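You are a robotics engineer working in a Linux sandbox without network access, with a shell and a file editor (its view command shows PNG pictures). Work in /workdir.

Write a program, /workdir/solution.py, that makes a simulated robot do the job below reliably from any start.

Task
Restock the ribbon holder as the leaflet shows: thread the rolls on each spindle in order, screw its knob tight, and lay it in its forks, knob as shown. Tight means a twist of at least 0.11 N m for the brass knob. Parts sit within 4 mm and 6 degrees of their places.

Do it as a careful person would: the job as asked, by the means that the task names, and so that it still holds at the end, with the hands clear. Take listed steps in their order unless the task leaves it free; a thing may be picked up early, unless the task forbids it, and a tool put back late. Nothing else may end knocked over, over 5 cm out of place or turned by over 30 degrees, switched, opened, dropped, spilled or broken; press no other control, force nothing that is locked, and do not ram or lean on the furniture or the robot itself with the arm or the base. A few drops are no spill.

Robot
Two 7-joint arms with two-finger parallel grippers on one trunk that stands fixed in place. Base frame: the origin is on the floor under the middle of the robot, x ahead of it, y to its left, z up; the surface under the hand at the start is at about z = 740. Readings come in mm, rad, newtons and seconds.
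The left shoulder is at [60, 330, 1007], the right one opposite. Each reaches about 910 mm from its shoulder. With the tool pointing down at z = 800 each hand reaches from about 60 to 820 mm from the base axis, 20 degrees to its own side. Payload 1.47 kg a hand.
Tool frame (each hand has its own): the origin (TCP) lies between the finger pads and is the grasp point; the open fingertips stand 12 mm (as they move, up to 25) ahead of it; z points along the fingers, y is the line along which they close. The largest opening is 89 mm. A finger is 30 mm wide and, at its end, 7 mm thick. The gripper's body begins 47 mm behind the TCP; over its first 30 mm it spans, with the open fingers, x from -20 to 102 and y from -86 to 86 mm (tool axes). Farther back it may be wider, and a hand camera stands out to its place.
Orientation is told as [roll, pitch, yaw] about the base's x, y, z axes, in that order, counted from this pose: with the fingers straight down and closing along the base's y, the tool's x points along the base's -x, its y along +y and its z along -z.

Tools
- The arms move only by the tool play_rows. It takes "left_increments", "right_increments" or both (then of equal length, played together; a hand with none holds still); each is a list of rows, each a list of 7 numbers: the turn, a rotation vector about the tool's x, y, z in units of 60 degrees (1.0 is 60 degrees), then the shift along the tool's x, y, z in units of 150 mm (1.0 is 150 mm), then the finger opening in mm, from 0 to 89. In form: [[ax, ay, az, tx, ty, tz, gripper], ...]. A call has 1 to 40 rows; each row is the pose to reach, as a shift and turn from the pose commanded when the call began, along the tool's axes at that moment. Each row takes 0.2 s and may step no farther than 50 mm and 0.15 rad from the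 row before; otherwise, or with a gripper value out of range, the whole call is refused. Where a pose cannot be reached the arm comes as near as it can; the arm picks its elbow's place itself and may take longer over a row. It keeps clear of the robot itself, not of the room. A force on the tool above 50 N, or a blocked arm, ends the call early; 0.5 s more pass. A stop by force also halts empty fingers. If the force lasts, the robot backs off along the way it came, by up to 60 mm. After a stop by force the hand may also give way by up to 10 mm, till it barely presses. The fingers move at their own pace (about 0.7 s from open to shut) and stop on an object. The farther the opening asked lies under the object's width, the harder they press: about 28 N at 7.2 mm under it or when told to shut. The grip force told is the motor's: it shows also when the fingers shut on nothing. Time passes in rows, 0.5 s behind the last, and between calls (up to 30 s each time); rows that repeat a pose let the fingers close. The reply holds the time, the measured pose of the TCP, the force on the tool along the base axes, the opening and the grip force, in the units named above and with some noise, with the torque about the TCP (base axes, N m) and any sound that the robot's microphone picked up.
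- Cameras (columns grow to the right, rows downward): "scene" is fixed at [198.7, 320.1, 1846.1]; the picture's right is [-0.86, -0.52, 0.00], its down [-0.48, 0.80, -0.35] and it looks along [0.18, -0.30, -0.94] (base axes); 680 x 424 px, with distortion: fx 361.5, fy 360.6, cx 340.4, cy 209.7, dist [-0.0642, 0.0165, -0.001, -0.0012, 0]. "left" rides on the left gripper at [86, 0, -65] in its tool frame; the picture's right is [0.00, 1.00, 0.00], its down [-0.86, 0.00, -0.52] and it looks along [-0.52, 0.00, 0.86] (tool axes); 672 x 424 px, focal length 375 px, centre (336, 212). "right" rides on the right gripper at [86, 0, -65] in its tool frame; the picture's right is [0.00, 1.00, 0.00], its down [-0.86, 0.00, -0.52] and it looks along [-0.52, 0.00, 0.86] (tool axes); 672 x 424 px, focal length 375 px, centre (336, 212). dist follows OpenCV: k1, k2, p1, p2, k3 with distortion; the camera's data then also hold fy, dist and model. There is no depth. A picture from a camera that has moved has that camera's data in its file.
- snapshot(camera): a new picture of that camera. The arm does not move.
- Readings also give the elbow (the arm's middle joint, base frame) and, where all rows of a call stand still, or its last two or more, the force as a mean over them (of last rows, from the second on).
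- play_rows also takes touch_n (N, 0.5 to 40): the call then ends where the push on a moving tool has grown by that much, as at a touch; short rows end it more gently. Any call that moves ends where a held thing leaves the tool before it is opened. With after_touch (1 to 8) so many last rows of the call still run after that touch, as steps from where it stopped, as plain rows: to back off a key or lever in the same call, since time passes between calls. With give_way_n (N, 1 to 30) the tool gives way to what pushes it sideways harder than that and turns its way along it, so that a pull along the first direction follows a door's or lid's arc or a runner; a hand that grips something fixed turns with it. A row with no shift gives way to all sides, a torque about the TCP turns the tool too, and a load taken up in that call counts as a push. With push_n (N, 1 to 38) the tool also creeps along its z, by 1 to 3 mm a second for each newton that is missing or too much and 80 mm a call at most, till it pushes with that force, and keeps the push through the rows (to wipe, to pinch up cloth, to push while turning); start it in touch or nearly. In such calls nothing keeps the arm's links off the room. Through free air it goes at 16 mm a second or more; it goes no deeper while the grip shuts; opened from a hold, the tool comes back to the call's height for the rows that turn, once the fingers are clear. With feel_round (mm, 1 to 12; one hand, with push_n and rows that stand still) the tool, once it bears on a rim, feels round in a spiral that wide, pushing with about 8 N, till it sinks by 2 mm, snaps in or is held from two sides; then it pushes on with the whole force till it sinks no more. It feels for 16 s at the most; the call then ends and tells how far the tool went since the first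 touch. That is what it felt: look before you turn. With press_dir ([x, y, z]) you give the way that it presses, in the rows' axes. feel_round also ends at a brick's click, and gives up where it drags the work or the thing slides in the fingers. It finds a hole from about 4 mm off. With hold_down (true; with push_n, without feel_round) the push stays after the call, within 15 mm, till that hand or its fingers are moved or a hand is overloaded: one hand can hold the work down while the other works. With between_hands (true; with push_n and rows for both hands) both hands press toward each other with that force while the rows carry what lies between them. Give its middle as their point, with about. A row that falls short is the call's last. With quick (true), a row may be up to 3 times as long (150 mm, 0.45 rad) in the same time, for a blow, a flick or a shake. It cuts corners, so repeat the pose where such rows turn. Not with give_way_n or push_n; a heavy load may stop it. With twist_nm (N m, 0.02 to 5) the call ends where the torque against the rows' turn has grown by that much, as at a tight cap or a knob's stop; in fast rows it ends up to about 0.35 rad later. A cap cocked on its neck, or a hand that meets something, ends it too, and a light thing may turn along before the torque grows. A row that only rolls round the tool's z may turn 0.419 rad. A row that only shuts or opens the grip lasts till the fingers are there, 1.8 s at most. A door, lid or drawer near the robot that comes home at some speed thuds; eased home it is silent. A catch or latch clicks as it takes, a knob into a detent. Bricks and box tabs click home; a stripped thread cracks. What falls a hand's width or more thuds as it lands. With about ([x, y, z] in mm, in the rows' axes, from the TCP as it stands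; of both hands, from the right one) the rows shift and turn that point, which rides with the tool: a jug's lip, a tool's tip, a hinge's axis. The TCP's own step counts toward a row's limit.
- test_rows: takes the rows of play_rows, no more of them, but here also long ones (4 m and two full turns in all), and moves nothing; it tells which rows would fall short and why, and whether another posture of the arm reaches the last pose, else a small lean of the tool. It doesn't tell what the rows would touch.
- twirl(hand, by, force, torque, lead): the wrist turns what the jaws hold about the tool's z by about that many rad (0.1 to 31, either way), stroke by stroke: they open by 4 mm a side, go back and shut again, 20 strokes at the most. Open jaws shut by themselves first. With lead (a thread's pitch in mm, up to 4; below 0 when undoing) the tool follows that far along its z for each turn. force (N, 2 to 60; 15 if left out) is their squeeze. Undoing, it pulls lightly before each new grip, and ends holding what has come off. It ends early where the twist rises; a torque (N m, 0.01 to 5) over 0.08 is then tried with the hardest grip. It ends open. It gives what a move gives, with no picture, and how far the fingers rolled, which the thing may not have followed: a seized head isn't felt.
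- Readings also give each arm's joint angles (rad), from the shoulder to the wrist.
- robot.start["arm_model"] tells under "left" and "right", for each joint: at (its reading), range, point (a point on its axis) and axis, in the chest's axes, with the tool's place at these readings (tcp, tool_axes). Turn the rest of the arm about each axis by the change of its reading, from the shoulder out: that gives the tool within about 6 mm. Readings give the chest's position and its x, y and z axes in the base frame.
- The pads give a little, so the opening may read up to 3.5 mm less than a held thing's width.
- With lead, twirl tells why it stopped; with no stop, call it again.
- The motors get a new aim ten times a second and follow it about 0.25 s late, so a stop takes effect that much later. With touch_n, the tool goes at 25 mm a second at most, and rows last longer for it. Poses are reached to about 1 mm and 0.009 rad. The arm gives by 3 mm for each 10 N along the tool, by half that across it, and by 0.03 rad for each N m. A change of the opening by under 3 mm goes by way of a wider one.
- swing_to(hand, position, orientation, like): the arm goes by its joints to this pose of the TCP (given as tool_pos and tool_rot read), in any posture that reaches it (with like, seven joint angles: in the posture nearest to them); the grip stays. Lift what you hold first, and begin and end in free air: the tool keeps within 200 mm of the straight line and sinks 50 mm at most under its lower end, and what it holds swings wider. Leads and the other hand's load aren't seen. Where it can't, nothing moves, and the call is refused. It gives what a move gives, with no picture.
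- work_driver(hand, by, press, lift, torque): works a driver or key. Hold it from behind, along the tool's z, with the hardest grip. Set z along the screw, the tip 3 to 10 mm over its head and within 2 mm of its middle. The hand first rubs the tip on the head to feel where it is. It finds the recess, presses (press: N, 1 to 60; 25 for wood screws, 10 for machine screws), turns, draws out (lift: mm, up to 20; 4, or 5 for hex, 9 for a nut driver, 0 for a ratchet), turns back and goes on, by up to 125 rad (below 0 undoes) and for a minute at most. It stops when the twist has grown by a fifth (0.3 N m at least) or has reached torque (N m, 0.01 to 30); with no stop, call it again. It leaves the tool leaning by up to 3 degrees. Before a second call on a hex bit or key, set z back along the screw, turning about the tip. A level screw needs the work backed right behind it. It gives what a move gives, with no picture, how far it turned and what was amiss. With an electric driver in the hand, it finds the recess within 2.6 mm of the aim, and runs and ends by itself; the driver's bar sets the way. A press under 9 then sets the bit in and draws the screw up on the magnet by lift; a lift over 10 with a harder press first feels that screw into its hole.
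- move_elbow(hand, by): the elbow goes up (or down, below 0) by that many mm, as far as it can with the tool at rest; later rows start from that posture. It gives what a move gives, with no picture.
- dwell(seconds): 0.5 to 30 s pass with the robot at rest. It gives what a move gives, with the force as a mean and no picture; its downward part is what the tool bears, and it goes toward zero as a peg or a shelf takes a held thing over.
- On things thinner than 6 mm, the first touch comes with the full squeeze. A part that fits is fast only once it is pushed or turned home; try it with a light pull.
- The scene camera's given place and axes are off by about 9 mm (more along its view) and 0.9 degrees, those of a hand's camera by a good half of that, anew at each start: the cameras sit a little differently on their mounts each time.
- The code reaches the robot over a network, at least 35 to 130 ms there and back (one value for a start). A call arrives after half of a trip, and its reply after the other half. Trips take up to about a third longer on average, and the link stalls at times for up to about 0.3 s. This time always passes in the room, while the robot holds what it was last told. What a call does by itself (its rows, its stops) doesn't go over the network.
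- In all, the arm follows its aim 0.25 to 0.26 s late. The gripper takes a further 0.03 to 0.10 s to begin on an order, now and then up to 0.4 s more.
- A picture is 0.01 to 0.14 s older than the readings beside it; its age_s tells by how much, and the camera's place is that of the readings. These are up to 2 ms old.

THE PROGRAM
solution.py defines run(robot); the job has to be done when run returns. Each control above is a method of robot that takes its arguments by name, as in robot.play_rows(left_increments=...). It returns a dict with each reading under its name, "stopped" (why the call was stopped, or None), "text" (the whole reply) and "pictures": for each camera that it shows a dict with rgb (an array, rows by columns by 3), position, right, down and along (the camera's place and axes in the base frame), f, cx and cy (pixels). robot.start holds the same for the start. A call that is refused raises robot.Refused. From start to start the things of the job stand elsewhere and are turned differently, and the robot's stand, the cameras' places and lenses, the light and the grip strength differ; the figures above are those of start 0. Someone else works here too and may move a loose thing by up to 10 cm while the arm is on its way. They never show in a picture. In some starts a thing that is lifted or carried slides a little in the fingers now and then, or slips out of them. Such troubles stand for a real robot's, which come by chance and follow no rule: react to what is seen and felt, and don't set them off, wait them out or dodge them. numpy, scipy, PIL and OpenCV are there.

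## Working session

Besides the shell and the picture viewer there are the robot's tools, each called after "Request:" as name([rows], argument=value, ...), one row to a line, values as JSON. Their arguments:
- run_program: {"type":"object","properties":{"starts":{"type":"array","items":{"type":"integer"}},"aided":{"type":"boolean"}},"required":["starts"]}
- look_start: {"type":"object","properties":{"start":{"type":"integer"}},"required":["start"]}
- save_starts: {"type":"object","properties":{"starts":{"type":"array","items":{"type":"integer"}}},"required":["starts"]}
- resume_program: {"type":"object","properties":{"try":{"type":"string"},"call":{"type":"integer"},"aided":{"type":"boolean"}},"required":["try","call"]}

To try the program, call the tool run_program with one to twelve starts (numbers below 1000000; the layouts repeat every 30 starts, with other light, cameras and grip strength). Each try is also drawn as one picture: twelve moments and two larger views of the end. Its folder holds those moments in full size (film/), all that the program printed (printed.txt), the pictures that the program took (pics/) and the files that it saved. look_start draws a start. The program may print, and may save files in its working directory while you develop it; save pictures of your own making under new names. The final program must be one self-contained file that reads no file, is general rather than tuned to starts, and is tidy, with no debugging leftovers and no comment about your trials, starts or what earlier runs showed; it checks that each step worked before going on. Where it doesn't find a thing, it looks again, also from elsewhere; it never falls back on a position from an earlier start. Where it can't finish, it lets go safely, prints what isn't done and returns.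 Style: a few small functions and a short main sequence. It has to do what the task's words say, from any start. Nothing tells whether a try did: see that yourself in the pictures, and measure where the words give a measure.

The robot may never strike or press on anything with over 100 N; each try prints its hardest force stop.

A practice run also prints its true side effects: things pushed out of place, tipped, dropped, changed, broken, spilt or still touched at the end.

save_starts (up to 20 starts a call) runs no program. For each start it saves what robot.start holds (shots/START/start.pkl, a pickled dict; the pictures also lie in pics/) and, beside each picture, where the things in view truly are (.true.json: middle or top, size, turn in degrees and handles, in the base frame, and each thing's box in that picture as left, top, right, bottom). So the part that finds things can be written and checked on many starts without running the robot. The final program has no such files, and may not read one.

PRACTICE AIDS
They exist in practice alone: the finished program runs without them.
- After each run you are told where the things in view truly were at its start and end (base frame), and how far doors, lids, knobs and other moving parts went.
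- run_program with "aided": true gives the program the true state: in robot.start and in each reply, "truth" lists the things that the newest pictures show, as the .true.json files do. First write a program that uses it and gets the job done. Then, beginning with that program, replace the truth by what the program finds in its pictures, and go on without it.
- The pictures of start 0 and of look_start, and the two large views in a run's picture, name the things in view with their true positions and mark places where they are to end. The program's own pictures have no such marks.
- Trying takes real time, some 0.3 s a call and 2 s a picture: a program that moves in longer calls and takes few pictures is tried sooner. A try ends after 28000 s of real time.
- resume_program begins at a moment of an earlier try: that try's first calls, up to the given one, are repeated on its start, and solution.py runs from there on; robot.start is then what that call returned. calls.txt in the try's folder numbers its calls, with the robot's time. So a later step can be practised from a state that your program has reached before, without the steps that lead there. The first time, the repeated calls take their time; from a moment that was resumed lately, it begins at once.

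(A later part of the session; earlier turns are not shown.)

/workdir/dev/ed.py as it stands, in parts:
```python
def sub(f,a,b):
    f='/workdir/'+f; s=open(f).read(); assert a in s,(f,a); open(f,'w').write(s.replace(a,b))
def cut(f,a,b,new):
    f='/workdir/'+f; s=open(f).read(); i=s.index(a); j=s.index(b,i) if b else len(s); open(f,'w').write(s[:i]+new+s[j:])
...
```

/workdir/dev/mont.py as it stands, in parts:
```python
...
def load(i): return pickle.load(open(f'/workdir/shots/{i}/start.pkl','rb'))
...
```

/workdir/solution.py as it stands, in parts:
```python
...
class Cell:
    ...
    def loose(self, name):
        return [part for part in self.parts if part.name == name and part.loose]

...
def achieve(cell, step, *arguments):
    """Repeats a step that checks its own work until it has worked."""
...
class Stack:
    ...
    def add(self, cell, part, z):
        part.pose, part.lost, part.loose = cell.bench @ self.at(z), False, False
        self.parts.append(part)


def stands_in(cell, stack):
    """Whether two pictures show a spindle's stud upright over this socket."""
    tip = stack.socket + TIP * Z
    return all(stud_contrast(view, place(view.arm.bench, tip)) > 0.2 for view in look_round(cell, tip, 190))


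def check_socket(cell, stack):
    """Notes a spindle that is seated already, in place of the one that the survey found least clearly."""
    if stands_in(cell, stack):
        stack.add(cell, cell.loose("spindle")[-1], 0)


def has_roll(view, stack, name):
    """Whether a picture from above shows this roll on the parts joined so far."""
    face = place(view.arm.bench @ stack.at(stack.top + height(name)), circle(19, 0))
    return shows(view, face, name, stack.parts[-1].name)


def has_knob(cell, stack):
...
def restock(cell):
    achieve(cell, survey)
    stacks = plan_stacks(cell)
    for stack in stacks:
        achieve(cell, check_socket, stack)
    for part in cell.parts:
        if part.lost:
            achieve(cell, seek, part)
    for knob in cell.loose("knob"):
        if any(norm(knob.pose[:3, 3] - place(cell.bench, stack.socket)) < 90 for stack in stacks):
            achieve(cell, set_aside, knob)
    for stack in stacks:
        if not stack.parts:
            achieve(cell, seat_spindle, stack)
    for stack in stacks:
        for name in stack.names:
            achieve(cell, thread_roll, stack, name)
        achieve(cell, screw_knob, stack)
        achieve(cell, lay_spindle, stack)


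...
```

```bash
cd /workdir; ls runs/028_start115 runs/028_start115/film; cat runs/028_start115/printed.txt; cat dev/z3.py dev/wrap.py dev/lib.py build.sh dev/ed.py; ls runs/028_start115/pics | wc -l
```

```text
runs/028_start115:
calls.txt
film
film.png
pics
printed.txt
solution.py

runs/028_start115/film:
00_0s.png
01_33s.png
02_58s.png
03_107s.png
04_137s.png
05_176s.png
06_231s.png
07_291s.png
08_367s.png
09_591s.png
10_734s.png
11_862s.png
thread_roll: the red slipped out of the fingers
lay_spindle: the assembly slipped out of the fingers
lay_spindle: the assembly has shifted in the fingers
thread_roll: the pink roll is not on the spindle
Stopped: the pink is nowhere to be seen. Not in place: pink, teal, black, gold, brown, knob
from lib import *
import re
for d in sorted(glob.glob(f'/workdir/runs/{sys.argv[1]}*')):
    r=Rec(os.path.basename(d))
    B=r.arms['left'].bench[:2,3]; T=np.round((B-20)/50)*50+20
    who={int(l.split()[0]):l for l in r.log if l[:1].isdigit()}
    for n,w in r.who.items():
        if 'check_hold<lay' in w:
            v=r.view(n); a=v.arm; line=r.log[[i for i,l in enumerate(r.log) if l.startswith(f'{n} snapshot')][0]+1]
            est=np.array(re.search(r'at \[(.*)\]',line).group(1).split(),float)
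            sp=max([t for t in v.truth if 'spindle' in t['name'] and t['centre'][2]>800 and t['tilt']>45],key=lambda t:t['centre'][2])
            loc=place(inv(v.tool),est-91.5*Y); err=est[1]-91.5-sp['centre'][1]; ys=[]; m=n+1
            while 'release' not in who[m]: a.read(r.R[m][2]); ys.append(place(a.pose,loc)[1]-T[1]); m+=1
            a.read(r.R[m][2]); rel=place(a.pose,loc)[1]-T[1]; y0=a.pose[1,3]; gs=[]
            while 'lies_in' not in who[m]:
                a.read(r.R[m][2]); m+=1
                if 'close_gap' in who[m-1]: gs.append(a.pose[1,3]-y0)
            while 'snapshot' not in who[m]: m+=1
            t=min([t for t in r.view(m).truth if 'spindle' in t['name']],key=lambda t:norm(np.subtract(t['centre'],sp['centre'])))
            print(os.path.basename(d)[4:],a.side[0],f'aim {8.75+a.bench[1,3]-T[1]:.1f} steps',np.array(ys),f'rel {rel:.1f} esterr {err:.1f} pred {rel-err:.1f} end {t["centre"][1]-T[1]}  push {gs[-1]-gs[-3]:.1f}')


# ======== dev wrapper
import pickle, time, traceback, sys as _sys
class _Rec:
    def __init__(s, robot):
        s.r, s.start, s.n = robot, robot.start, 0
        s.f, s.log, s.t = open('rec.pkl', 'wb'), open('log.txt', 'w'), robot.start['t']
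        s.save('start', {}, robot.start)
    def save(s, name, kw, rep):
        rep = dict(rep)
        if rep.get('pictures'): rep['pictures'] = {c: {**p, 'rgb': cv2.imencode('.png', p['rgb'])[1]} for c, p in rep['pictures'].items()}
        pickle.dump((name, kw, rep), s.f); s.f.flush()
    def say(s, *a): print(*a, file=s.log, flush=True)
    def __getattr__(s, name):
        if name == 'Refused': return s.r.Refused
        def call(**kw):
            s.n += 1
            if s.n > 900: raise RuntimeError('dev cap')
            who = '<'.join(f.name for f in traceback.extract_stack()[::-1] if f.name not in ('call', 'play', 'wrapped', 'achieve', '<genexpr>', '<listcomp>'))
            who = who.replace('<steer<travel', '').split('<restock')[0].split('<_run')[0].split('<run')[0]
            rep = getattr(s.r, name)(**kw); s.save(name, kw, rep); s.t = rep.get('t', s.t)
            h = kw.get('hand') or ('left' if 'left_increments' in kw else 'right' if 'right_increments' in kw else None)
            if h: s.say(s.n, f"t{rep['t']:.0f}", h[0], who, len(kw.get(h + '_increments', [])), rep[h + '_tool_pos'], 'F', rep[h + '_force'], 'gap', rep[h + '_finger_gap'], 'q', np.round(rep[h + '_joint angles'], 1).tolist(), 'ez', int(rep[h + '_elbow'][2]), (rep['stopped'] or '')[:150], *[l[:200] for l in rep['text'].split('\n') if l and not l.startswith(('t:', 'left_', 'right_', 'chest', 'left joints', 'right joints', 'stopped'))])
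            else: s.say(s.n, name, who)
            return rep
        return call
_run = run
def _spy(rec, name, show):
    f = globals()[name]
    def wrapped(*a, **k):
        out = f(*a, **k); msg = show(out, *a)
        if msg: rec.say('   ', name, msg)
        return out
    globals()[name] = wrapped
def _spies(rec):
    np.set_printoptions(suppress=True, precision=1, linewidth=200)
    _spy(rec, 'trace', lambda o, v, p, ol, f, sl, *a: None if _sys._getframe(2).f_code.co_name in ('find_rolls', '<genexpr>') else f"{(difference(p, o[0]) * [1, 1, 1, 57.3, 57.3, 57.3])} {o[1]:.2f} at {o[0][:3, 3]}")
    _spy(rec, 'stud_contrast', lambda o, *a: f"{o:.2f}")
    _spy(rec, 'best_trace', lambda o, v, n, g, sl: f"{n} {(difference(g[0], o[0]) * [1, 1, 1, 57.3, 57.3, 57.3])} {o[1]:.2f} at {o[0][:3, 3]}")
    _spy(rec, 'shows', lambda o, v, p, n, m: f"{n} {m} {o}")
    _spy(rec, 'locate', lambda o, c, p, *a: f"{p.name} {o} {None if p.pose is None else (p.middle, p.pose[:3, 2])}")
    _spy(rec, 'plan_fetch', lambda o, c, p, g: f"{p.name} {o[0].side} tilt {np.degrees(np.arccos(-o[1][2, 2])):.0f} polar {o[0].polar(o[2])} stretch {o[0].stretch(o[2]):.0f} stopover {o[3] and o[3].pose[:2, 3]}")
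def run(robot):
    rec = _Rec(robot); _spies(rec)
    plain = print
    globals()['print'] = lambda *a, **k: plain(*a, **k) if k else (plain(f'[{rec.n} t{rec.t:.0f}]', *a), rec.say('!!!', *a))
    try: _run(rec)
    except Exception: rec.say(traceback.format_exc()); plain(traceback.format_exc()[-500:])
    plain('end', rec.n, rec.t)
import pickle,sys,glob,types,json,os,numpy as np,cv2,warnings
warnings.filterwarnings('ignore')
np.set_printoptions(suppress=True,linewidth=220,precision=1)
sys.path.insert(0,'/workdir/dev')
def source(): return ''.join(open(f).read() for f in sorted(glob.glob('/workdir/src/*.py')))
open('/tmp/all_src.py','w').write(source()); exec(compile(source(),'/tmp/all_src.py','exec'),globals())
from grid import grid as montage
def views_of(run):
    S=pickle.load(open(f'/workdir/runs/{run}/shots.pkl','rb')); arms={s:types.SimpleNamespace(side=s,mount=np.zeros(6)) for s in('left','right')}; V=[]
    for s in S:
        a=arms[s['cam']]; a.pose=s['pose']; a.gap=s['gap']; V.append(View(s['pic'],a)); V[-1].truth=s.get('truth')
    return V,arms
RUNS=sorted(os.path.basename(f) for f in glob.glob('/workdir/runs/016_*'))
NAMES='red orange yellow green blue purple white pink teal black gold brown'.split()
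def ordered(start):
    "all things in their true order (merge of partial lists)"
    L=[json.load(open(f'/workdir/shots/{start%30}/pics/000_{c}.true.json'))['things'] for c in ('scene','left','right')]
    for f in glob.glob(f'/workdir/runs/01[56]_start*/shots.pkl'):
        if int(f.split('start')[1].split('/')[0])%30==start%30:
            for s in pickle.load(open(f,'rb')):
                T=s['truth']
                if isinstance(T,dict): T=sum([v['things'] if isinstance(v,dict) else v for v in T.values() if isinstance(v,(list,dict))],[])
                L.append(T)
    return max(L,key=len)
def calibrated(run):
    V,arms=views_of(run)
    for s,m in pickle.load(open('/workdir/dev/cal.pkl','rb'))[run].items(): arms[s].mount=m
    return V,arms
def crop(v,c,mm=35,size=220,pts=(),img=None):
    uv=v.project(np.array(c,float)); r=mm*v.f/np.linalg.norm(v.pose[:3,3]-c); k=size/2/r
    if not(0<uv[0]<672 and 0<uv[1]<424): return None
    M=np.array([[k,0,size/2-k*uv[0]],[0,k,size/2-k*uv[1]]])
    im=cv2.warpAffine(np.nan_to_num(v.image[:,:,::-1] if img is None else img,nan=128).clip(0,255).astype(np.uint8),M,(size,size),flags=cv2.INTER_CUBIC)
    if im.ndim==2: im=cv2.cvtColor(im,cv2.COLOR_GRAY2BGR)
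    for P,col in pts:
        for q in v.project(P): cv2.circle(im,tuple(int(round(x)) for x in M@[*q,1]),1,col,-1)
    return im
def records(run):
    out=[]; f=open(glob.glob(f'/workdir/runs/{run}*/rec.pkl')[0],'rb')
    while True:
        try: name,kw,rep=pickle.load(f)
        except Exception: return out
        out.append((name,kw,rep))
def decoded(rep):
    rep=dict(rep)
    if rep.get('pictures'): rep['pictures']={c:{**p,'rgb':cv2.imdecode(p['rgb'],1)} for c,p in rep['pictures'].items()}
    return rep
class Rec:
    "views of a recorded run, calibrated by its own survey"
    def __init__(s,run):
        s.R=records(run); s.dir=os.path.dirname(glob.glob(f'/workdir/runs/{run}*/rec.pkl')[0]); s.cell=Cell(types.SimpleNamespace(start=s.R[0][2])); s.arms={a.side:a for a in s.cell.arms}
        s.log=open(s.dir+'/log.txt').read().split('\n'); s.who={int(l.split()[0]):l.split()[2] for l in s.log if ' snapshot ' in l}
        f=s.dir+'/cal.pkl'
        if not os.path.exists(f):
            V=[s.view(n) for n,w in s.who.items() if 'survey' in w][:11]; B=spot_bench(V[0]); c={}
            for k,a in s.arms.items():
                v=[x for x in V[1:] if x.arm is a]; calibrate(a,v,place(B,[80,0,0])[:2],(270,540)); a.bench=fit_bench(v,B)
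                c[k]=(a.mount,a.bench,np.nanmedian(tint(np.vstack([table_colours(x) for x in v])),0))
            pickle.dump(c,open(f,'wb'))
        for k,(m,b,t) in pickle.load(open(f,'rb')).items(): a=s.arms[k]; a.mount,a.bench,a.table_tint=m,b,t
    def view(s,n):
        cam=s.R[n][1]['camera']; a=s.arms[cam]
        a.read(next(r for _,_,r in s.R[n::-1] if cam+'_tool_pos' in r and 'stopped' in r and r.get(cam+'_tool_pos') is not None))
        rep=decoded(s.R[n][2]); v=View(rep['pictures'][cam],a); v.tool=a.pose; v.gap=a.gap; v.n=n; v.raw=rep['pictures'][cam]['rgb']
        T=rep.get('truth') or []
        if isinstance(T,dict): T=sum([x['things'] if isinstance(x,dict) else x for x in T.values() if isinstance(x,(list,dict))],[])
        v.truth=T; return v
    def views(s,pat): 
        import re
        return [s.view(n) for n,w in s.who.items() if re.search(pat,w)]
def label(im,t): cv2.putText(im,str(t),(3,14),0,.45,(0,0,0),3); cv2.putText(im,str(t),(3,14),0,.45,(0,255,255),1); return im
#!/bin/sh
cd /workdir; if [ "$1" = final ]; then cat src/*.py > solution.py; else cat src/*.py dev/wrap.py > solution.py; fi
python3 -m py_compile solution.py && (python3 -m pyflakes solution.py 2>/dev/null; true)
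def sub(f,a,b):
    f='/workdir/'+f; s=open(f).read(); assert a in s,(f,a); open(f,'w').write(s.replace(a,b))
def cut(f,a,b,new):
    f='/workdir/'+f; s=open(f).read(); i=s.index(a); j=s.index(b,i) if b else len(s); open(f,'w').write(s[:i]+new+s[j:])
A,B,C,D,E,F,G,H=['src/'+n+'.py' for n in 'a_motion b_vision c_parts d_bench e_cell f_plan g_hand h_job'.split()]
W='dev/wrap.py'
176
```

```bash
cd /workdir; cut -c1-170 runs/028_start115/calls.txt | wc -l; head -5 runs/028_start115/calls.txt | cut -c1-400; ls runs/028_start115/pics | tail -90 | grep png | tr '\n' ' '
```

```text
336
1 7.0 s play_rows
2 14.7 s play_rows
3 14.8 s snapshot
4 18.5 s play_rows
5 18.7 s snapshot
176_left.png 183_left.png 190_left.png 193_left.png 199_left.png 205_left.png 207_left.png 213_left.png 219_left.png 221_left.png 229_left.png 234_left.png 236_left.png 238_left.png 244_left.png 249_left.png 280_left.png 282_left.png 284_left.png 287_left.png 289_left.png 297_left.png 309_left.png 323_left.png 325_left.png 328_right.png 335_right.png 341_right.png 343_right.png 345_right.png 347_right.png 349_right.png 351_right.png 354_left.png 356_left.png 358_left.png 361_left.png 365_left.png 367_left.png 370_right.png 372_right.png 374_right.png 376_right.png 378_right.png 380_right.png 
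```

```bash
cd /workdir/dev; cat grid.py; python3 - <<'E'
import cv2,numpy as np
d='/workdir/runs/028_start115/pics/'
ns='244_left 249_left 280_left 282_left 284_left 287_left 289_left 297_left 309_left 323_left 325_left 335_right'.split()
ims=[]
for n in ns:
    im=cv2.resize(cv2.imread(d+n+'.png'),(448,283)); cv2.putText(im,n,(3,16),0,.55,(0,255,255),2); ims.append(im)
cv2.imwrite('m.png',np.vstack([np.hstack(ims[i:i+3]) for i in range(0,12,3)]))
E
sed -n 225,290p /workdir/runs/028_start115/calls.txt | tr '\n' ';'
```

```text
import cv2,sys,numpy as np
def grid(ims,out,cols=3,s=1.0):
    ims=[cv2.imread(i) if isinstance(i,str) else i for i in ims]
    h,w=ims[0].shape[:2]
    ims=[cv2.resize(i,(int(w*s),int(h*s)),interpolation=cv2.INTER_CUBIC if s>=1 else cv2.INTER_AREA) for i in ims]
    while len(ims)%cols: ims.append(ims[0]*0)
    cv2.imwrite(out,np.vstack([np.hstack(ims[k:k+cols]) for k in range(0,len(ims),cols)]))
if __name__=='__main__': grid(sys.argv[3:],'/workdir/dev/m.png',int(sys.argv[1]),float(sys.argv[2]))
225 463.1 s play_rows;226 465.9 s play_rows;227 528.8 s twirl;228 590.8 s twirl;229 625.3 s twirl;230 626.8 s play_rows;231 628.0 s play_rows;232 635.4 s play_rows;233 638.4 s play_rows;234 640.2 s play_rows;235 641.8 s play_rows;236 644.2 s play_rows;237 645.7 s play_rows;238 652.1 s play_rows;239 652.2 s snapshot;240 654.5 s play_rows;241 654.6 s snapshot;242 656.9 s play_rows;243 657.0 s snapshot;244 659.7 s play_rows;245 659.8 s snapshot;246 662.5 s play_rows;247 662.6 s snapshot;248 673.1 s play_rows;249 674.7 s swing_to;250 679.7 s play_rows;251 682.8 s play_rows;252 684.5 s play_rows;253 686.1 s play_rows;254 689.1 s play_rows;255 689.2 s snapshot;256 693.9 s play_rows;257 696.5 s play_rows;258 697.7 s play_rows;259 699.2 s play_rows;260 702.9 s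 play_rows;261 705.9 s play_rows;262 706.9 s play_rows;263 708.6 s play_rows;264 710.2 s play_rows;265 715.2 s play_rows;266 715.3 s snapshot;267 716.5 s play_rows;268 721.0 s play_rows;269 722.2 s play_rows;270 723.2 s play_rows;271 726.0 s play_rows;272 727.0 s play_rows;273 728.0 s play_rows;274 729.2 s play_rows;275 731.1 s play_rows;276 732.3 s play_rows;277 733.7 s play_rows;278 738.8 s play_rows;279 738.9 s snapshot;280 741.0 s play_rows;281 741.1 s snapshot;282 750.3 s play_rows;283 757.7 s play_rows;284 757.9 s snapshot;285 759.4 s play_rows;286 762.4 s play_rows;287 763.4 s play_rows;288 764.8 s play_rows;289 766.4 s play_rows;290 771.9 s play_rows;
```

View /workdir/dev/m.png

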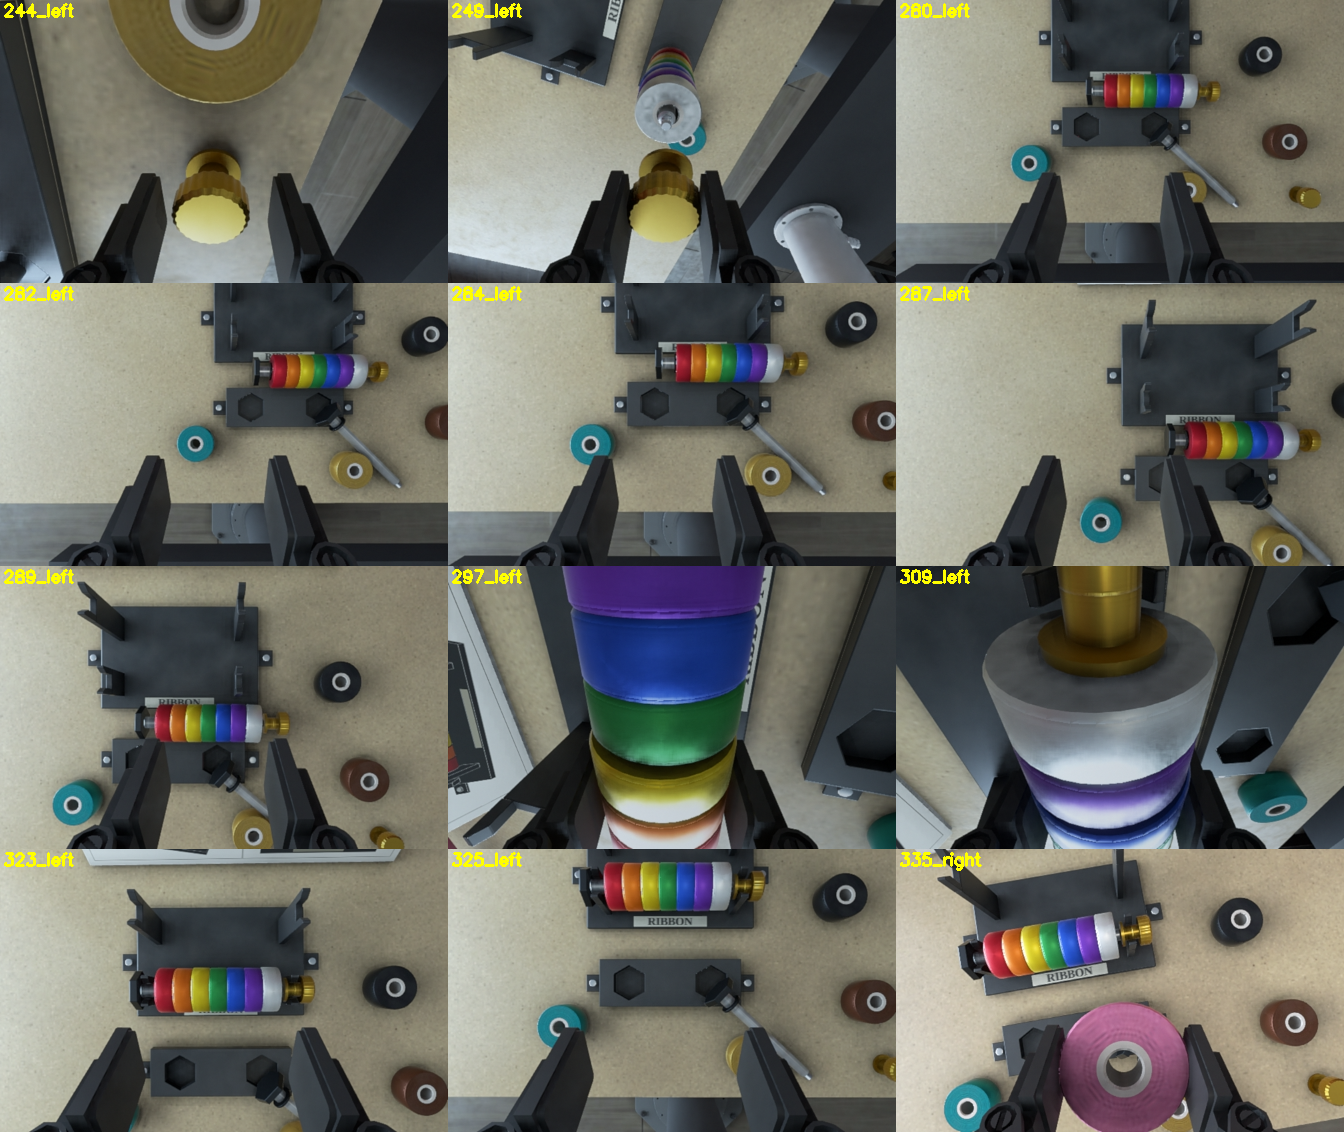

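View /workdir/start0/pics/000_scene.png

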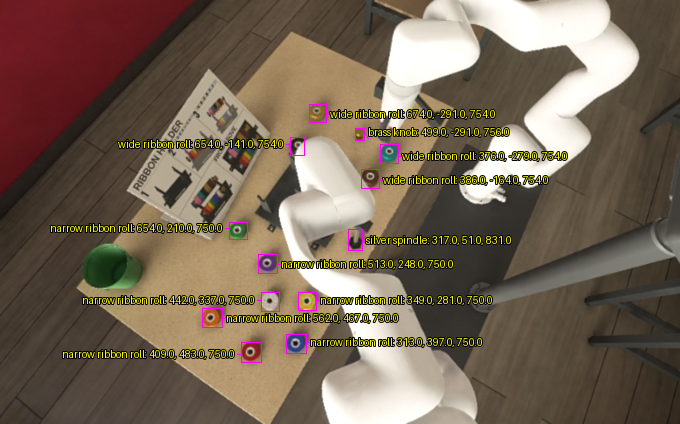

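```bash
cd /workdir; python3 -c "
import json
d=json.load(open('shots/0/pics/000_scene.true.json'))
print(d.keys())
for t in d['things']: print(t)
for k in d:
    if k!='things': print(k,d[k])
" | cut -c1-330
```

```text
dict_keys(['time_s', 'things'])
{'name': 'silver spindle', 'centre': [420.0, 174.0, 831.0], 'size': [40.0, 46.0, 183.0], 'yaw': -72.0, 'tilt': 0, 'foot_top_z': [740.0, 923.0]}
{'name': 'narrow ribbon roll', 'centre': [409.0, 483.0, 750.0], 'size': [52.0, 52.0, 20.0], 'yaw': -150.0, 'tilt': 0, 'foot_top_z': [740.0, 760.0], 'box': [241, 342, 261, 362]}
{'name': 'narrow ribbon roll', 'centre': [562.0, 467.0, 750.0], 'size': [52.0, 52.0, 20.0], 'yaw': 133.0, 'tilt': 0, 'foot_top_z': [740.0, 760.0], 'box': [202, 308, 222, 327]}
{'name': 'narrow ribbon roll', 'centre': [349.0, 281.0, 750.0], 'size': [52.0, 52.0, 20.0], 'yaw': -5.0, 'tilt': 0, 'foot_top_z': [740.0, 760.0], 'box': [298, 292, 316, 310]}
{'name': 'narrow ribbon roll', 'centre': [654.0, 210.0, 750.0], 'size': [52.0, 52.0, 20.0], 'yaw': 17.0, 'tilt': 0, 'foot_top_z': [740.0, 760.0], 'box': [229, 222, 247, 239]}
{'name': 'narrow ribbon roll', 'centre': [313.0, 397.0, 750.0], 'size': [52.0, 52.0, 20.0], 'yaw': 120.0, 'tilt': 0, 'foot_top_z': [740.0, 760.0], 'box': [286, 334, 306, 353]}
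{'name': 'narrow ribbon roll', 'centre': [513.0, 248.0, 750.0], 'size': [52.0, 52.0, 20.0], 'yaw': 142.0, 'tilt': 0, 'foot_top_z': [740.0, 760.0], 'box': [258, 254, 277, 273]}
{'name': 'narrow ribbon roll', 'centre': [442.0, 337.0, 750.0], 'size': [52.0, 52.0, 20.0], 'yaw': -154.0, 'tilt': 0, 'foot_top_z': [740.0, 760.0], 'box': [261, 292, 279, 311]}
{'name': 'silver spindle', 'centre': [317.0, 51.0, 831.0], 'size': [40.0, 46.0, 183.0], 'yaw': -171.0, 'tilt': 0, 'foot_top_z': [740.0, 923.0], 'box': [348, 229, 362, 250]}
{'name': 'wide ribbon roll', 'centre': [437.0, -389.0, 754.0], 'size': [58.0, 58.0, 28.0], 'yaw': -125.0, 'tilt': 0, 'foot_top_z': [740.0, 768.0]}
{'name': 'wide ribbon roll', 'centre': [376.0, -279.0, 754.0], 'size': [58.0, 58.0, 28.0], 'yaw': 11.0, 'tilt': 0, 'foot_top_z': [740.0, 768.0], 'box': [380, 144, 398, 163]}
{'name': 'wide ribbon roll', 'centre': [654.0, -141.0, 754.0], 'size': [58.0, 58.0, 28.0], 'yaw': -142.0, 'tilt': 0, 'foot_top_z': [740.0, 768.0], 'box': [290, 137, 304, 155]}
{'name': 'wide ribbon roll', 'centre': [674.0, -291.0, 754.0], 'size': [58.0, 58.0, 28.0], 'yaw': -149.0, 'tilt': 0, 'foot_top_z': [740.0, 768.0], 'box': [309, 104, 326, 122]}
{'name': 'wide ribbon roll', 'centre': [386.0, -164.0, 754.0], 'size': [58.0, 58.0, 28.0], 'yaw': 8.0, 'tilt': 0, 'foot_top_z': [740.0, 768.0], 'box': [361, 169, 379, 188]}
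{'name': 'brass knob', 'centre': [463.0, -140.0, 756.0], 'size': [32.0, 32.0, 33.0], 'yaw': 121.0, 'tilt': 0, 'foot_top_z': [740.0, 773.0]}
{'name': 'brass knob', 'centre': [499.0, -291.0, 756.0], 'size': [32.0, 32.0, 33.0], 'yaw': 2.0, 'tilt': 0, 'foot_top_z': [740.0, 773.0], 'box': [355, 128, 364, 140]}
time_s 0.0
```

```bash
cd /workdir; cp solution.py old/final_028.py; cp -r src old/src_028; cd dev; cat > e.py <<'E'
from ed import *
cut(H,'def check_socket','def has_roll','''def check_socket(cell, stack):
    """Notes a spindle that is seated already, in place of the one that the survey found least clearly,
    or one that has been knocked out."""
    standing = stands_in(cell, stack)
    if standing and not stack.parts:
        stack.add(cell, cell.loose("spindle")[-1], 0)
    elif stack.parts and not standing:
        spindle = stack.parts.pop()
        spindle.loose = spindle.lost = spindle.dropped = True


''')
sub(H,'''    for stack in stacks:
        for name in stack.names:
''','''    for stack in stacks:
        if stack is stacks[1]: achieve(cell, check_socket, stack)
        if not stack.parts:
            achieve(cell, seat_spindle, stack)
        for name in stack.names:
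''')
E
python3 e.py; cd ..; ./build.sh
```

```text
(no output)
```

Request:
run_program(starts=[115,117,111,118,122], aided=true)

```text
start 115: the program ran to its end; ended at 1083 s after 377 calls; force stops 0; side effects: none; picture: runs/029_start115/film.png
truly, at the start (base frame, mm): silver spindle middle [473.0, 172.0, 831.0], turned -123.0 degrees; narrow ribbon roll middle [620.0, 211.0, 750.0], turned 131.0 degrees; narrow ribbon roll middle [327.0, 526.0, 750.0], turned 69.0 degrees; narrow ribbon roll middle [536.0, 357.0, 750.0], turned -32.0 degrees; narrow ribbon roll middle [493.0, 536.0, 750.0], turned 95.0 degrees; narrow ribbon roll middle [401.0, 328.0, 750.0], turned -26.0 degrees; narrow ribbon roll middle [426.0, 438.0, 750.0], turned 85.0 degrees; narrow ribbon roll middle [744.0, 329.0, 750.0], turned -169.0 degrees; silver spindle middle [420.0, -111.0, 831.0], turned 170.0 degrees; wide ribbon roll middle [442.0, -394.0, 754.0], turned -61.0 degrees; wide ribbon roll middle [362.0, 213.0, 754.0], turned -88.0 degrees; wide ribbon roll middle [533.0, -157.0, 754.0], turned -47.0 degrees; wide ribbon roll middle [319.0, -37.0, 754.0], turned 82.0 degrees; wide ribbon roll middle [395.0, -196.0, 754.0], turned 60.0 degrees; brass knob middle [309.0, 40.0, 756.0], turned -129.0 degrees; brass knob middle [307.0, -226.0, 756.0], turned 48.0 degrees
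truly, at the end (base frame, mm): silver spindle middle [531.0, 77.0, 798.0], turned -180.0 degrees; narrow ribbon roll middle [531.0, 131.0, 796.0], turned -180.0 degrees; narrow ribbon roll middle [531.0, 111.0, 796.0], turned 0.0 degrees; narrow ribbon roll middle [531.0, 89.0, 796.0], turned 0.0 degrees; narrow ribbon roll middle [531.0, 70.0, 796.0], turned 0.0 degrees; narrow ribbon roll middle [531.0, 50.0, 796.0], turned 0.0 degrees; narrow ribbon roll middle [531.0, 31.0, 796.0], turned 0.0 degrees; narrow ribbon roll middle [531.0, 11.0, 796.0], turned 180.0 degrees; silver spindle middle [611.0, 77.0, 838.0], turned 0.0 degrees; wide ribbon roll middle [611.0, 127.0, 836.0], turned 0.0 degrees; wide ribbon roll middle [611.0, 99.0, 836.0], turned -180.0 degrees; wide ribbon roll middle [611.0, 71.0, 836.0], turned -180.0 degrees; wide ribbon roll middle [611.0, 43.0, 836.0], turned 0.0 degrees; wide ribbon roll middle [611.0, 14.0, 836.0], turned 0.0 degrees; brass knob middle [531.0, -20.0, 798.0], turned 180.0 degrees; brass knob middle [611.0, -20.0, 838.0], turned 0.0 degrees
end 377 1082.9

start 117: the program ran to its end; ended at 1045 s after 363 calls; force stops 0; side effects: none; picture: runs/029_start117/film.png
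truly, at the start (base frame, mm): silver spindle middle [640.0, 247.0, 831.0], turned -52.0 degrees; narrow ribbon roll middle [724.0, 238.0, 750.0], turned -97.0 degrees; narrow ribbon roll middle [515.0, 456.0, 750.0], turned 87.0 degrees; narrow ribbon roll middle [526.0, 182.0, 750.0], turned 80.0 degrees; narrow ribbon roll middle [386.0, 397.0, 750.0], turned -141.0 degrees; narrow ribbon roll middle [646.0, 383.0, 750.0], turned 14.0 degrees; narrow ribbon roll middle [419.0, 160.0, 750.0], turned 111.0 degrees; narrow ribbon roll middle [535.0, 322.0, 750.0], turned -111.0 degrees; silver spindle middle [702.0, -152.0, 831.0], turned 88.0 degrees; wide ribbon roll middle [594.0, -411.0, 754.0], turned -81.0 degrees; wide ribbon roll middle [352.0, -94.0, 754.0], turned 165.0 degrees; wide ribbon roll middle [623.0, -249.0, 754.0], turned -24.0 degrees; wide ribbon roll middle [435.0, -408.0, 754.0], turned 100.0 degrees; wide ribbon roll middle [477.0, -199.0, 754.0], turned 90.0 degrees; brass knob middle [347.0, 119.0, 756.0], turned 157.0 degrees; brass knob middle [483.0, -305.0, 756.0], turned 74.0 degrees
truly, at the end (base frame, mm): silver spindle middle [581.0, 27.0, 798.0], turned 1.0 degrees; narrow ribbon roll middle [581.0, 80.0, 796.0], turned -180.0 degrees; narrow ribbon roll middle [581.0, 61.0, 796.0], turned 0.0 degrees; narrow ribbon roll middle [581.0, 40.0, 796.0], turned 0.0 degrees; narrow ribbon roll middle [581.0, 21.0, 796.0], turned -180.0 degrees; narrow ribbon roll middle [581.0, 1.0, 796.0], turned 0.0 degrees; narrow ribbon roll middle [581.0, -19.0, 796.0], turned -180.0 degrees; narrow ribbon roll middle [581.0, -38.0, 796.0], turned -180.0 degrees; silver spindle middle [661.0, 27.0, 838.0], turned 0.0 degrees; wide ribbon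 roll middle [661.0, 76.0, 836.0], turned -180.0 degrees; wide ribbon roll middle [661.0, 49.0, 836.0], turned -180.0 degrees; wide ribbon roll middle [661.0, 21.0, 836.0], turned -180.0 degrees; wide ribbon roll middle [661.0, -7.0, 836.0], turned 0.0 degrees; wide ribbon roll middle [661.0, -35.0, 836.0], turned 0.0 degrees; brass knob middle [581.0, -70.0, 798.0], turned -180.0 degrees; brass knob middle [661.0, -70.0, 838.0], turned 0.0 degrees
end 363 1045.0

start 111: the program ran to its end; ended at 1082 s after 370 calls; force stops 0; side effects: none; picture: runs/029_start111/film.png
truly, at the start (base frame, mm): silver spindle middle [464.0, 282.0, 831.0], turned -165.0 degrees; narrow ribbon roll middle [416.0, 509.0, 750.0], turned 114.0 degrees; narrow ribbon roll middle [558.0, 379.0, 750.0], turned -4.0 degrees; narrow ribbon roll middle [369.0, 366.0, 750.0], turned -38.0 degrees; narrow ribbon roll middle [727.0, 534.0, 750.0], turned 13.0 degrees; narrow ribbon roll middle [634.0, 462.0, 750.0], turned 56.0 degrees; narrow ribbon roll middle [670.0, 267.0, 750.0], turned -154.0 degrees; narrow ribbon roll middle [485.0, 643.0, 750.0], turned 55.0 degrees; silver spindle middle [385.0, 140.0, 831.0], turned 162.0 degrees; wide ribbon roll middle [692.0, -229.0, 754.0], turned 161.0 degrees; wide ribbon roll middle [537.0, -219.0, 754.0], turned -113.0 degrees; wide ribbon roll middle [708.0, -118.0, 754.0], turned -126.0 degrees; wide ribbon roll middle [410.0, -222.0, 754.0], turned 179.0 degrees; wide ribbon roll middle [583.0, -99.0, 754.0], turned 41.0 degrees; brass knob middle [337.0, -93.0, 756.0], turned -34.0 degrees; brass knob middle [388.0, -25.0, 756.0], turned -87.0 degrees
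truly, at the end (base frame, mm): silver spindle middle [660.0, 126.0, 838.0], turned -180.0 degrees; narrow ribbon roll middle [581.0, 178.0, 796.0], turned 0.0 degrees; narrow ribbon roll middle [581.0, 158.0, 796.0], turned 0.0 degrees; narrow ribbon roll middle [581.0, 138.0, 796.0], turned 0.0 degrees; narrow ribbon roll middle [581.0, 118.0, 796.0], turned 0.0 degrees; narrow ribbon roll middle [581.0, 99.0, 796.0], turned 0.0 degrees; narrow ribbon roll middle [581.0, 79.0, 796.0], turned 180.0 degrees; narrow ribbon roll middle [581.0, 59.0, 796.0], turned -180.0 degrees; silver spindle middle [581.0, 124.0, 798.0], turned -180.0 degrees; wide ribbon roll middle [660.0, 175.0, 836.0], turned -1.0 degrees; wide ribbon roll middle [660.0, 147.0, 836.0], turned -180.0 degrees; wide ribbon roll middle [660.0, 118.0, 836.0], turned -180.0 degrees; wide ribbon roll middle [660.0, 90.0, 836.0], turned 0.0 degrees; wide ribbon roll middle [660.0, 62.0, 836.0], turned 0.0 degrees; brass knob middle [660.0, 29.0, 838.0], turned 180.0 degrees; brass knob middle [581.0, 27.0, 798.0], turned 180.0 degrees
end 370 1081.3

start 118: the program ran to its end; ended at 1163 s after 388 calls; force stops 0; side effects: none; picture: runs/029_start118/film.png
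truly, at the start (base frame, mm): silver spindle middle [349.0, -50.0, 831.0], turned 173.0 degrees; narrow ribbon roll middle [530.0, 220.0, 750.0], turned 66.0 degrees; narrow ribbon roll middle [405.0, 172.0, 750.0], turned -177.0 degrees; narrow ribbon roll middle [717.0, 289.0, 750.0], turned -107.0 degrees; narrow ribbon roll middle [376.0, 52.0, 750.0], turned -172.0 degrees; narrow ribbon roll middle [536.0, 448.0, 750.0], turned 84.0 degrees; narrow ribbon roll middle [356.0, 441.0, 750.0], turned -91.0 degrees; narrow ribbon roll middle [438.0, 294.0, 750.0], turned -168.0 degrees; silver spindle middle [355.0, -150.0, 831.0], turned -96.0 degrees; wide ribbon roll middle [585.0, -290.0, 754.0], turned -59.0 degrees; wide ribbon roll middle [371.0, -284.0, 754.0], turned -91.0 degrees; wide ribbon roll middle [599.0, -159.0, 754.0], turned 15.0 degrees; wide ribbon roll middle [495.0, -156.0, 754.0], turned 17.0 degrees; wide ribbon roll middle [461.0, -305.0, 754.0], turned -38.0 degrees; brass knob middle [410.0, -71.0, 756.0], turned 40.0 degrees; brass knob middle [689.0, -191.0, 756.0], turned 37.0 degrees
truly, at the end (base frame, mm): silver spindle middle [581.0, 28.0, 798.0], turned -180.0 degrees; narrow ribbon roll middle [581.0, 81.0, 796.0], turned 0.0 degrees; narrow ribbon roll middle [581.0, 62.0, 796.0], turned 180.0 degrees; narrow ribbon roll middle [581.0, 40.0, 796.0], turned 180.0 degrees; narrow ribbon roll middle [581.0, 21.0, 796.0], turned 0.0 degrees; narrow ribbon roll middle [581.0, 1.0, 796.0], turned 0.0 degrees; narrow ribbon roll middle [581.0, -18.0, 796.0], turned 0.0 degrees; narrow ribbon roll middle [581.0, -38.0, 796.0], turned 180.0 degrees; silver spindle middle [661.0, 28.0, 838.0], turned -180.0 degrees; wide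 ribbon roll middle [661.0, 77.0, 836.0], turned 180.0 degrees; wide ribbon roll middle [661.0, 50.0, 836.0], turned -180.0 degrees; wide ribbon roll middle [661.0, 21.0, 836.0], turned 0.0 degrees; wide ribbon roll middle [661.0, -7.0, 836.0], turned 1.0 degrees; wide ribbon roll middle [661.0, -35.0, 836.0], turned -180.0 degrees; brass knob middle [661.0, -69.0, 838.0], turned 0.0 degrees; brass knob middle [581.0, -69.0, 798.0], turned 0.0 degrees
end 388 1163.2

start 122: the program ran to its end; ended at 892 s after 388 calls; force stops 0; side effects: ribbon knob1 on the floor; picture: runs/029_start122/film.png
truly, at the start (base frame, mm): silver spindle middle [679.0, 425.0, 831.0], turned 24.0 degrees; narrow ribbon roll middle [577.0, 355.0, 750.0], turned -41.0 degrees; narrow ribbon roll middle [693.0, 513.0, 750.0], turned 121.0 degrees; narrow ribbon roll middle [538.0, 487.0, 750.0], turned 6.0 degrees; narrow ribbon roll middle [433.0, 269.0, 750.0], turned -94.0 degrees; narrow ribbon roll middle [545.0, 585.0, 750.0], turned -58.0 degrees; narrow ribbon roll middle [448.0, 582.0, 750.0], turned -112.0 degrees; narrow ribbon roll middle [411.0, 356.0, 750.0], turned 70.0 degrees; silver spindle middle [420.0, 176.0, 831.0], turned 143.0 degrees; wide ribbon roll middle [485.0, -61.0, 754.0], turned 123.0 degrees; wide ribbon roll middle [569.0, -61.0, 754.0], turned -90.0 degrees; wide ribbon roll middle [677.0, -74.0, 754.0], turned 69.0 degrees; wide ribbon roll middle [547.0, -291.0, 754.0], turned 125.0 degrees; wide ribbon roll middle [441.0, -184.0, 754.0], turned 50.0 degrees; brass knob middle [676.0, 304.0, 756.0], turned 66.0 degrees; brass knob middle [401.0, -50.0, 756.0], turned 155.0 degrees
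truly, at the end (base frame, mm): silver spindle middle [520.0, 65.0, 835.0], turned 30.0 degrees; narrow ribbon roll middle [631.0, 180.0, 796.0], turned 0.0 degrees; narrow ribbon roll middle [630.0, 161.0, 796.0], turned 0.0 degrees; narrow ribbon roll middle [630.0, 140.0, 796.0], turned -180.0 degrees; narrow ribbon roll middle [631.0, 121.0, 796.0], turned 0.0 degrees; narrow ribbon roll middle [631.0, 101.0, 796.0], turned -180.0 degrees; narrow ribbon roll middle [631.0, 81.0, 796.0], turned -180.0 degrees; narrow ribbon roll middle [631.0, 62.0, 796.0], turned -180.0 degrees; silver spindle middle [631.0, 127.0, 798.0], turned -180.0 degrees; wide ribbon roll middle [519.0, 66.0, 786.0], turned 136.0 degrees; wide ribbon roll middle [521.0, 66.0, 814.0], turned -106.0 degrees; wide ribbon roll middle [520.0, 64.0, 841.0], turned 69.0 degrees; wide ribbon roll middle [521.0, 66.0, 869.0], turned 104.0 degrees; wide ribbon roll middle [520.0, 65.0, 897.0], turned 54.0 degrees; brass knob middle [631.0, 30.0, 798.0], turned 0.0 degrees; brass knob middle [375.0, -71.0, 16.0], turned -37.0 degrees
[103 t226] thread_roll: the orange slipped out of the fingers
[346 t811] screw_knob: the knob slipped out of the fingers
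[386 t889] Stopped: the knob is nowhere to be seen. Not in place: knob
end 388 891.9
```

```bash
cd /workdir/dev; cat lg.sh; ./lg.sh 029_start122 334 348 230; python3 z3.py 029
```

```text
#!/bin/sh
# lg.sh run from to
awk -v a=$2 -v b=$3 '/^[0-9]+ /{n=$1} n>=a && n<=b' /workdir/runs/$1*/log.txt | sed 's/stopped in row \([0-9]*\) ([a-z]* hand): the force on the tool changed by.*/TOUCH row \1/; s/<fetch//; s/<travel//; s/, /,/g' | cut -c1-${4:-210}
334 snapshot look<thread_roll
    shows brown gold True
    plan_fetch knob left tilt 0 polar [ 508.5  -48.2 -224.3    0.     0.   -11.8] stretch 433 stopover None
335 t797 l fly<look_from<confirm<put_knob_on<screw_knob 12 [437.4,-26.1,983.2] F [-0.5,-0.3,-0.8] gap 47.9 q [0.2,0.2,0.6,1.8,-0.1,1.2,-0.2] ez 1291 
336 snapshot look<look_from<confirm<put_knob_on<screw_knob
337 t798 l fly<look_from<confirm<put_knob_on<screw_knob 6 [360.9,-70.8,985.2] F [-0.2,-0.1,-0.2] gap 47.9 q [0.3,0.1,0.7,1.9,-0.1,1.2,-0.1] ez 1293 
338 snapshot look<look_from<confirm<put_knob_on<screw_knob
    locate knob True (array([400.7,-47.9,756.5]),array([0.,0.,1.]))
339 t801 l fly<reach_for<take<put_knob_on<screw_knob 8 [400.4,-48.1,835.5] F [-0.2,1.0,0.0] gap 47.9 q [0.2,0.4,0.6,2.1,-0.3,0.8,-0.0] ez 1262 
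340 t804 l move<reach_for<take<put_knob_on<screw_knob 7 [399.3,-48.0,783.3] F [-0.3,-0.1,1.1] gap 47.9 q [0.3,0.5,0.6,2.1,-0.4,0.7,0.1] ez 1246 
341 snapshot look<take<put_knob_on<screw_knob
    trace [ 2.2 -0.5  0.   0.   0.   0. ] 0.44 at [401.3 -50.  740. ]
342 t805 l move<settle<take<put_knob_on<screw_knob 2 [401.6,-50.8,783.1] F [-0.3,0.4,0.7] gap 47.9 q [0.3,0.5,0.6,2.1,-0.4,0.7,0.1] ez 1245 
343 t806 l move<settle<take<put_knob_on<screw_knob 2 [401.0,-50.1,783.0] F [0.9,0.2,0.6] gap 47.9 q [0.3,0.5,0.6,2.1,-0.4,0.7,0.1] ez 1246 
344 t807 l grip<take<put_knob_on<screw_knob 2 [401.0,-50.1,782.9] F [-0.9,-0.4,-0.2] gap 31.4 q [0.3,0.5,0.6,2.1,-0.4,0.7,0.1] ez 1246 
345 t809 l move<take<put_knob_on<screw_knob 5 [400.8,-49.4,808.5] F [0.1,-0.3,-0.9] gap 31.4 q [0.3,0.4,0.6,2.1,-0.3,0.8,0.0] ez 1256 
346 t811 l fly<put_knob_on<screw_knob 13 [404.4,-49.9,1022.0] F [0.2,1.0,0.9] gap 0.0 q [0.2,0.1,0.7,1.8,-0.1,1.3,-0.1] ez 1292 stopped in row 8 (left hand): the held thing left the tool; the commanded pose is now the measured one
!!! screw_knob: the knob slipped out of the fingers
347 t812 l grip<free_hands 2 [404.8,-49.6,1019.8] F [-0.2,0.1,0.0] gap 43.6 q [0.2,0.1,0.7,1.8,-0.1,1.3,-0.1] ez 1289 
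348 t816 l fly<look_from<look_at<look_round<has_knob<screw_knob 16 [457.3,14.9,1066.7] F [0.2,-1.0,-0.6] gap 43.6 q [0.1,-0.2,0.7,2.1,-0.3,0.8,0.9] ez 1299 
```

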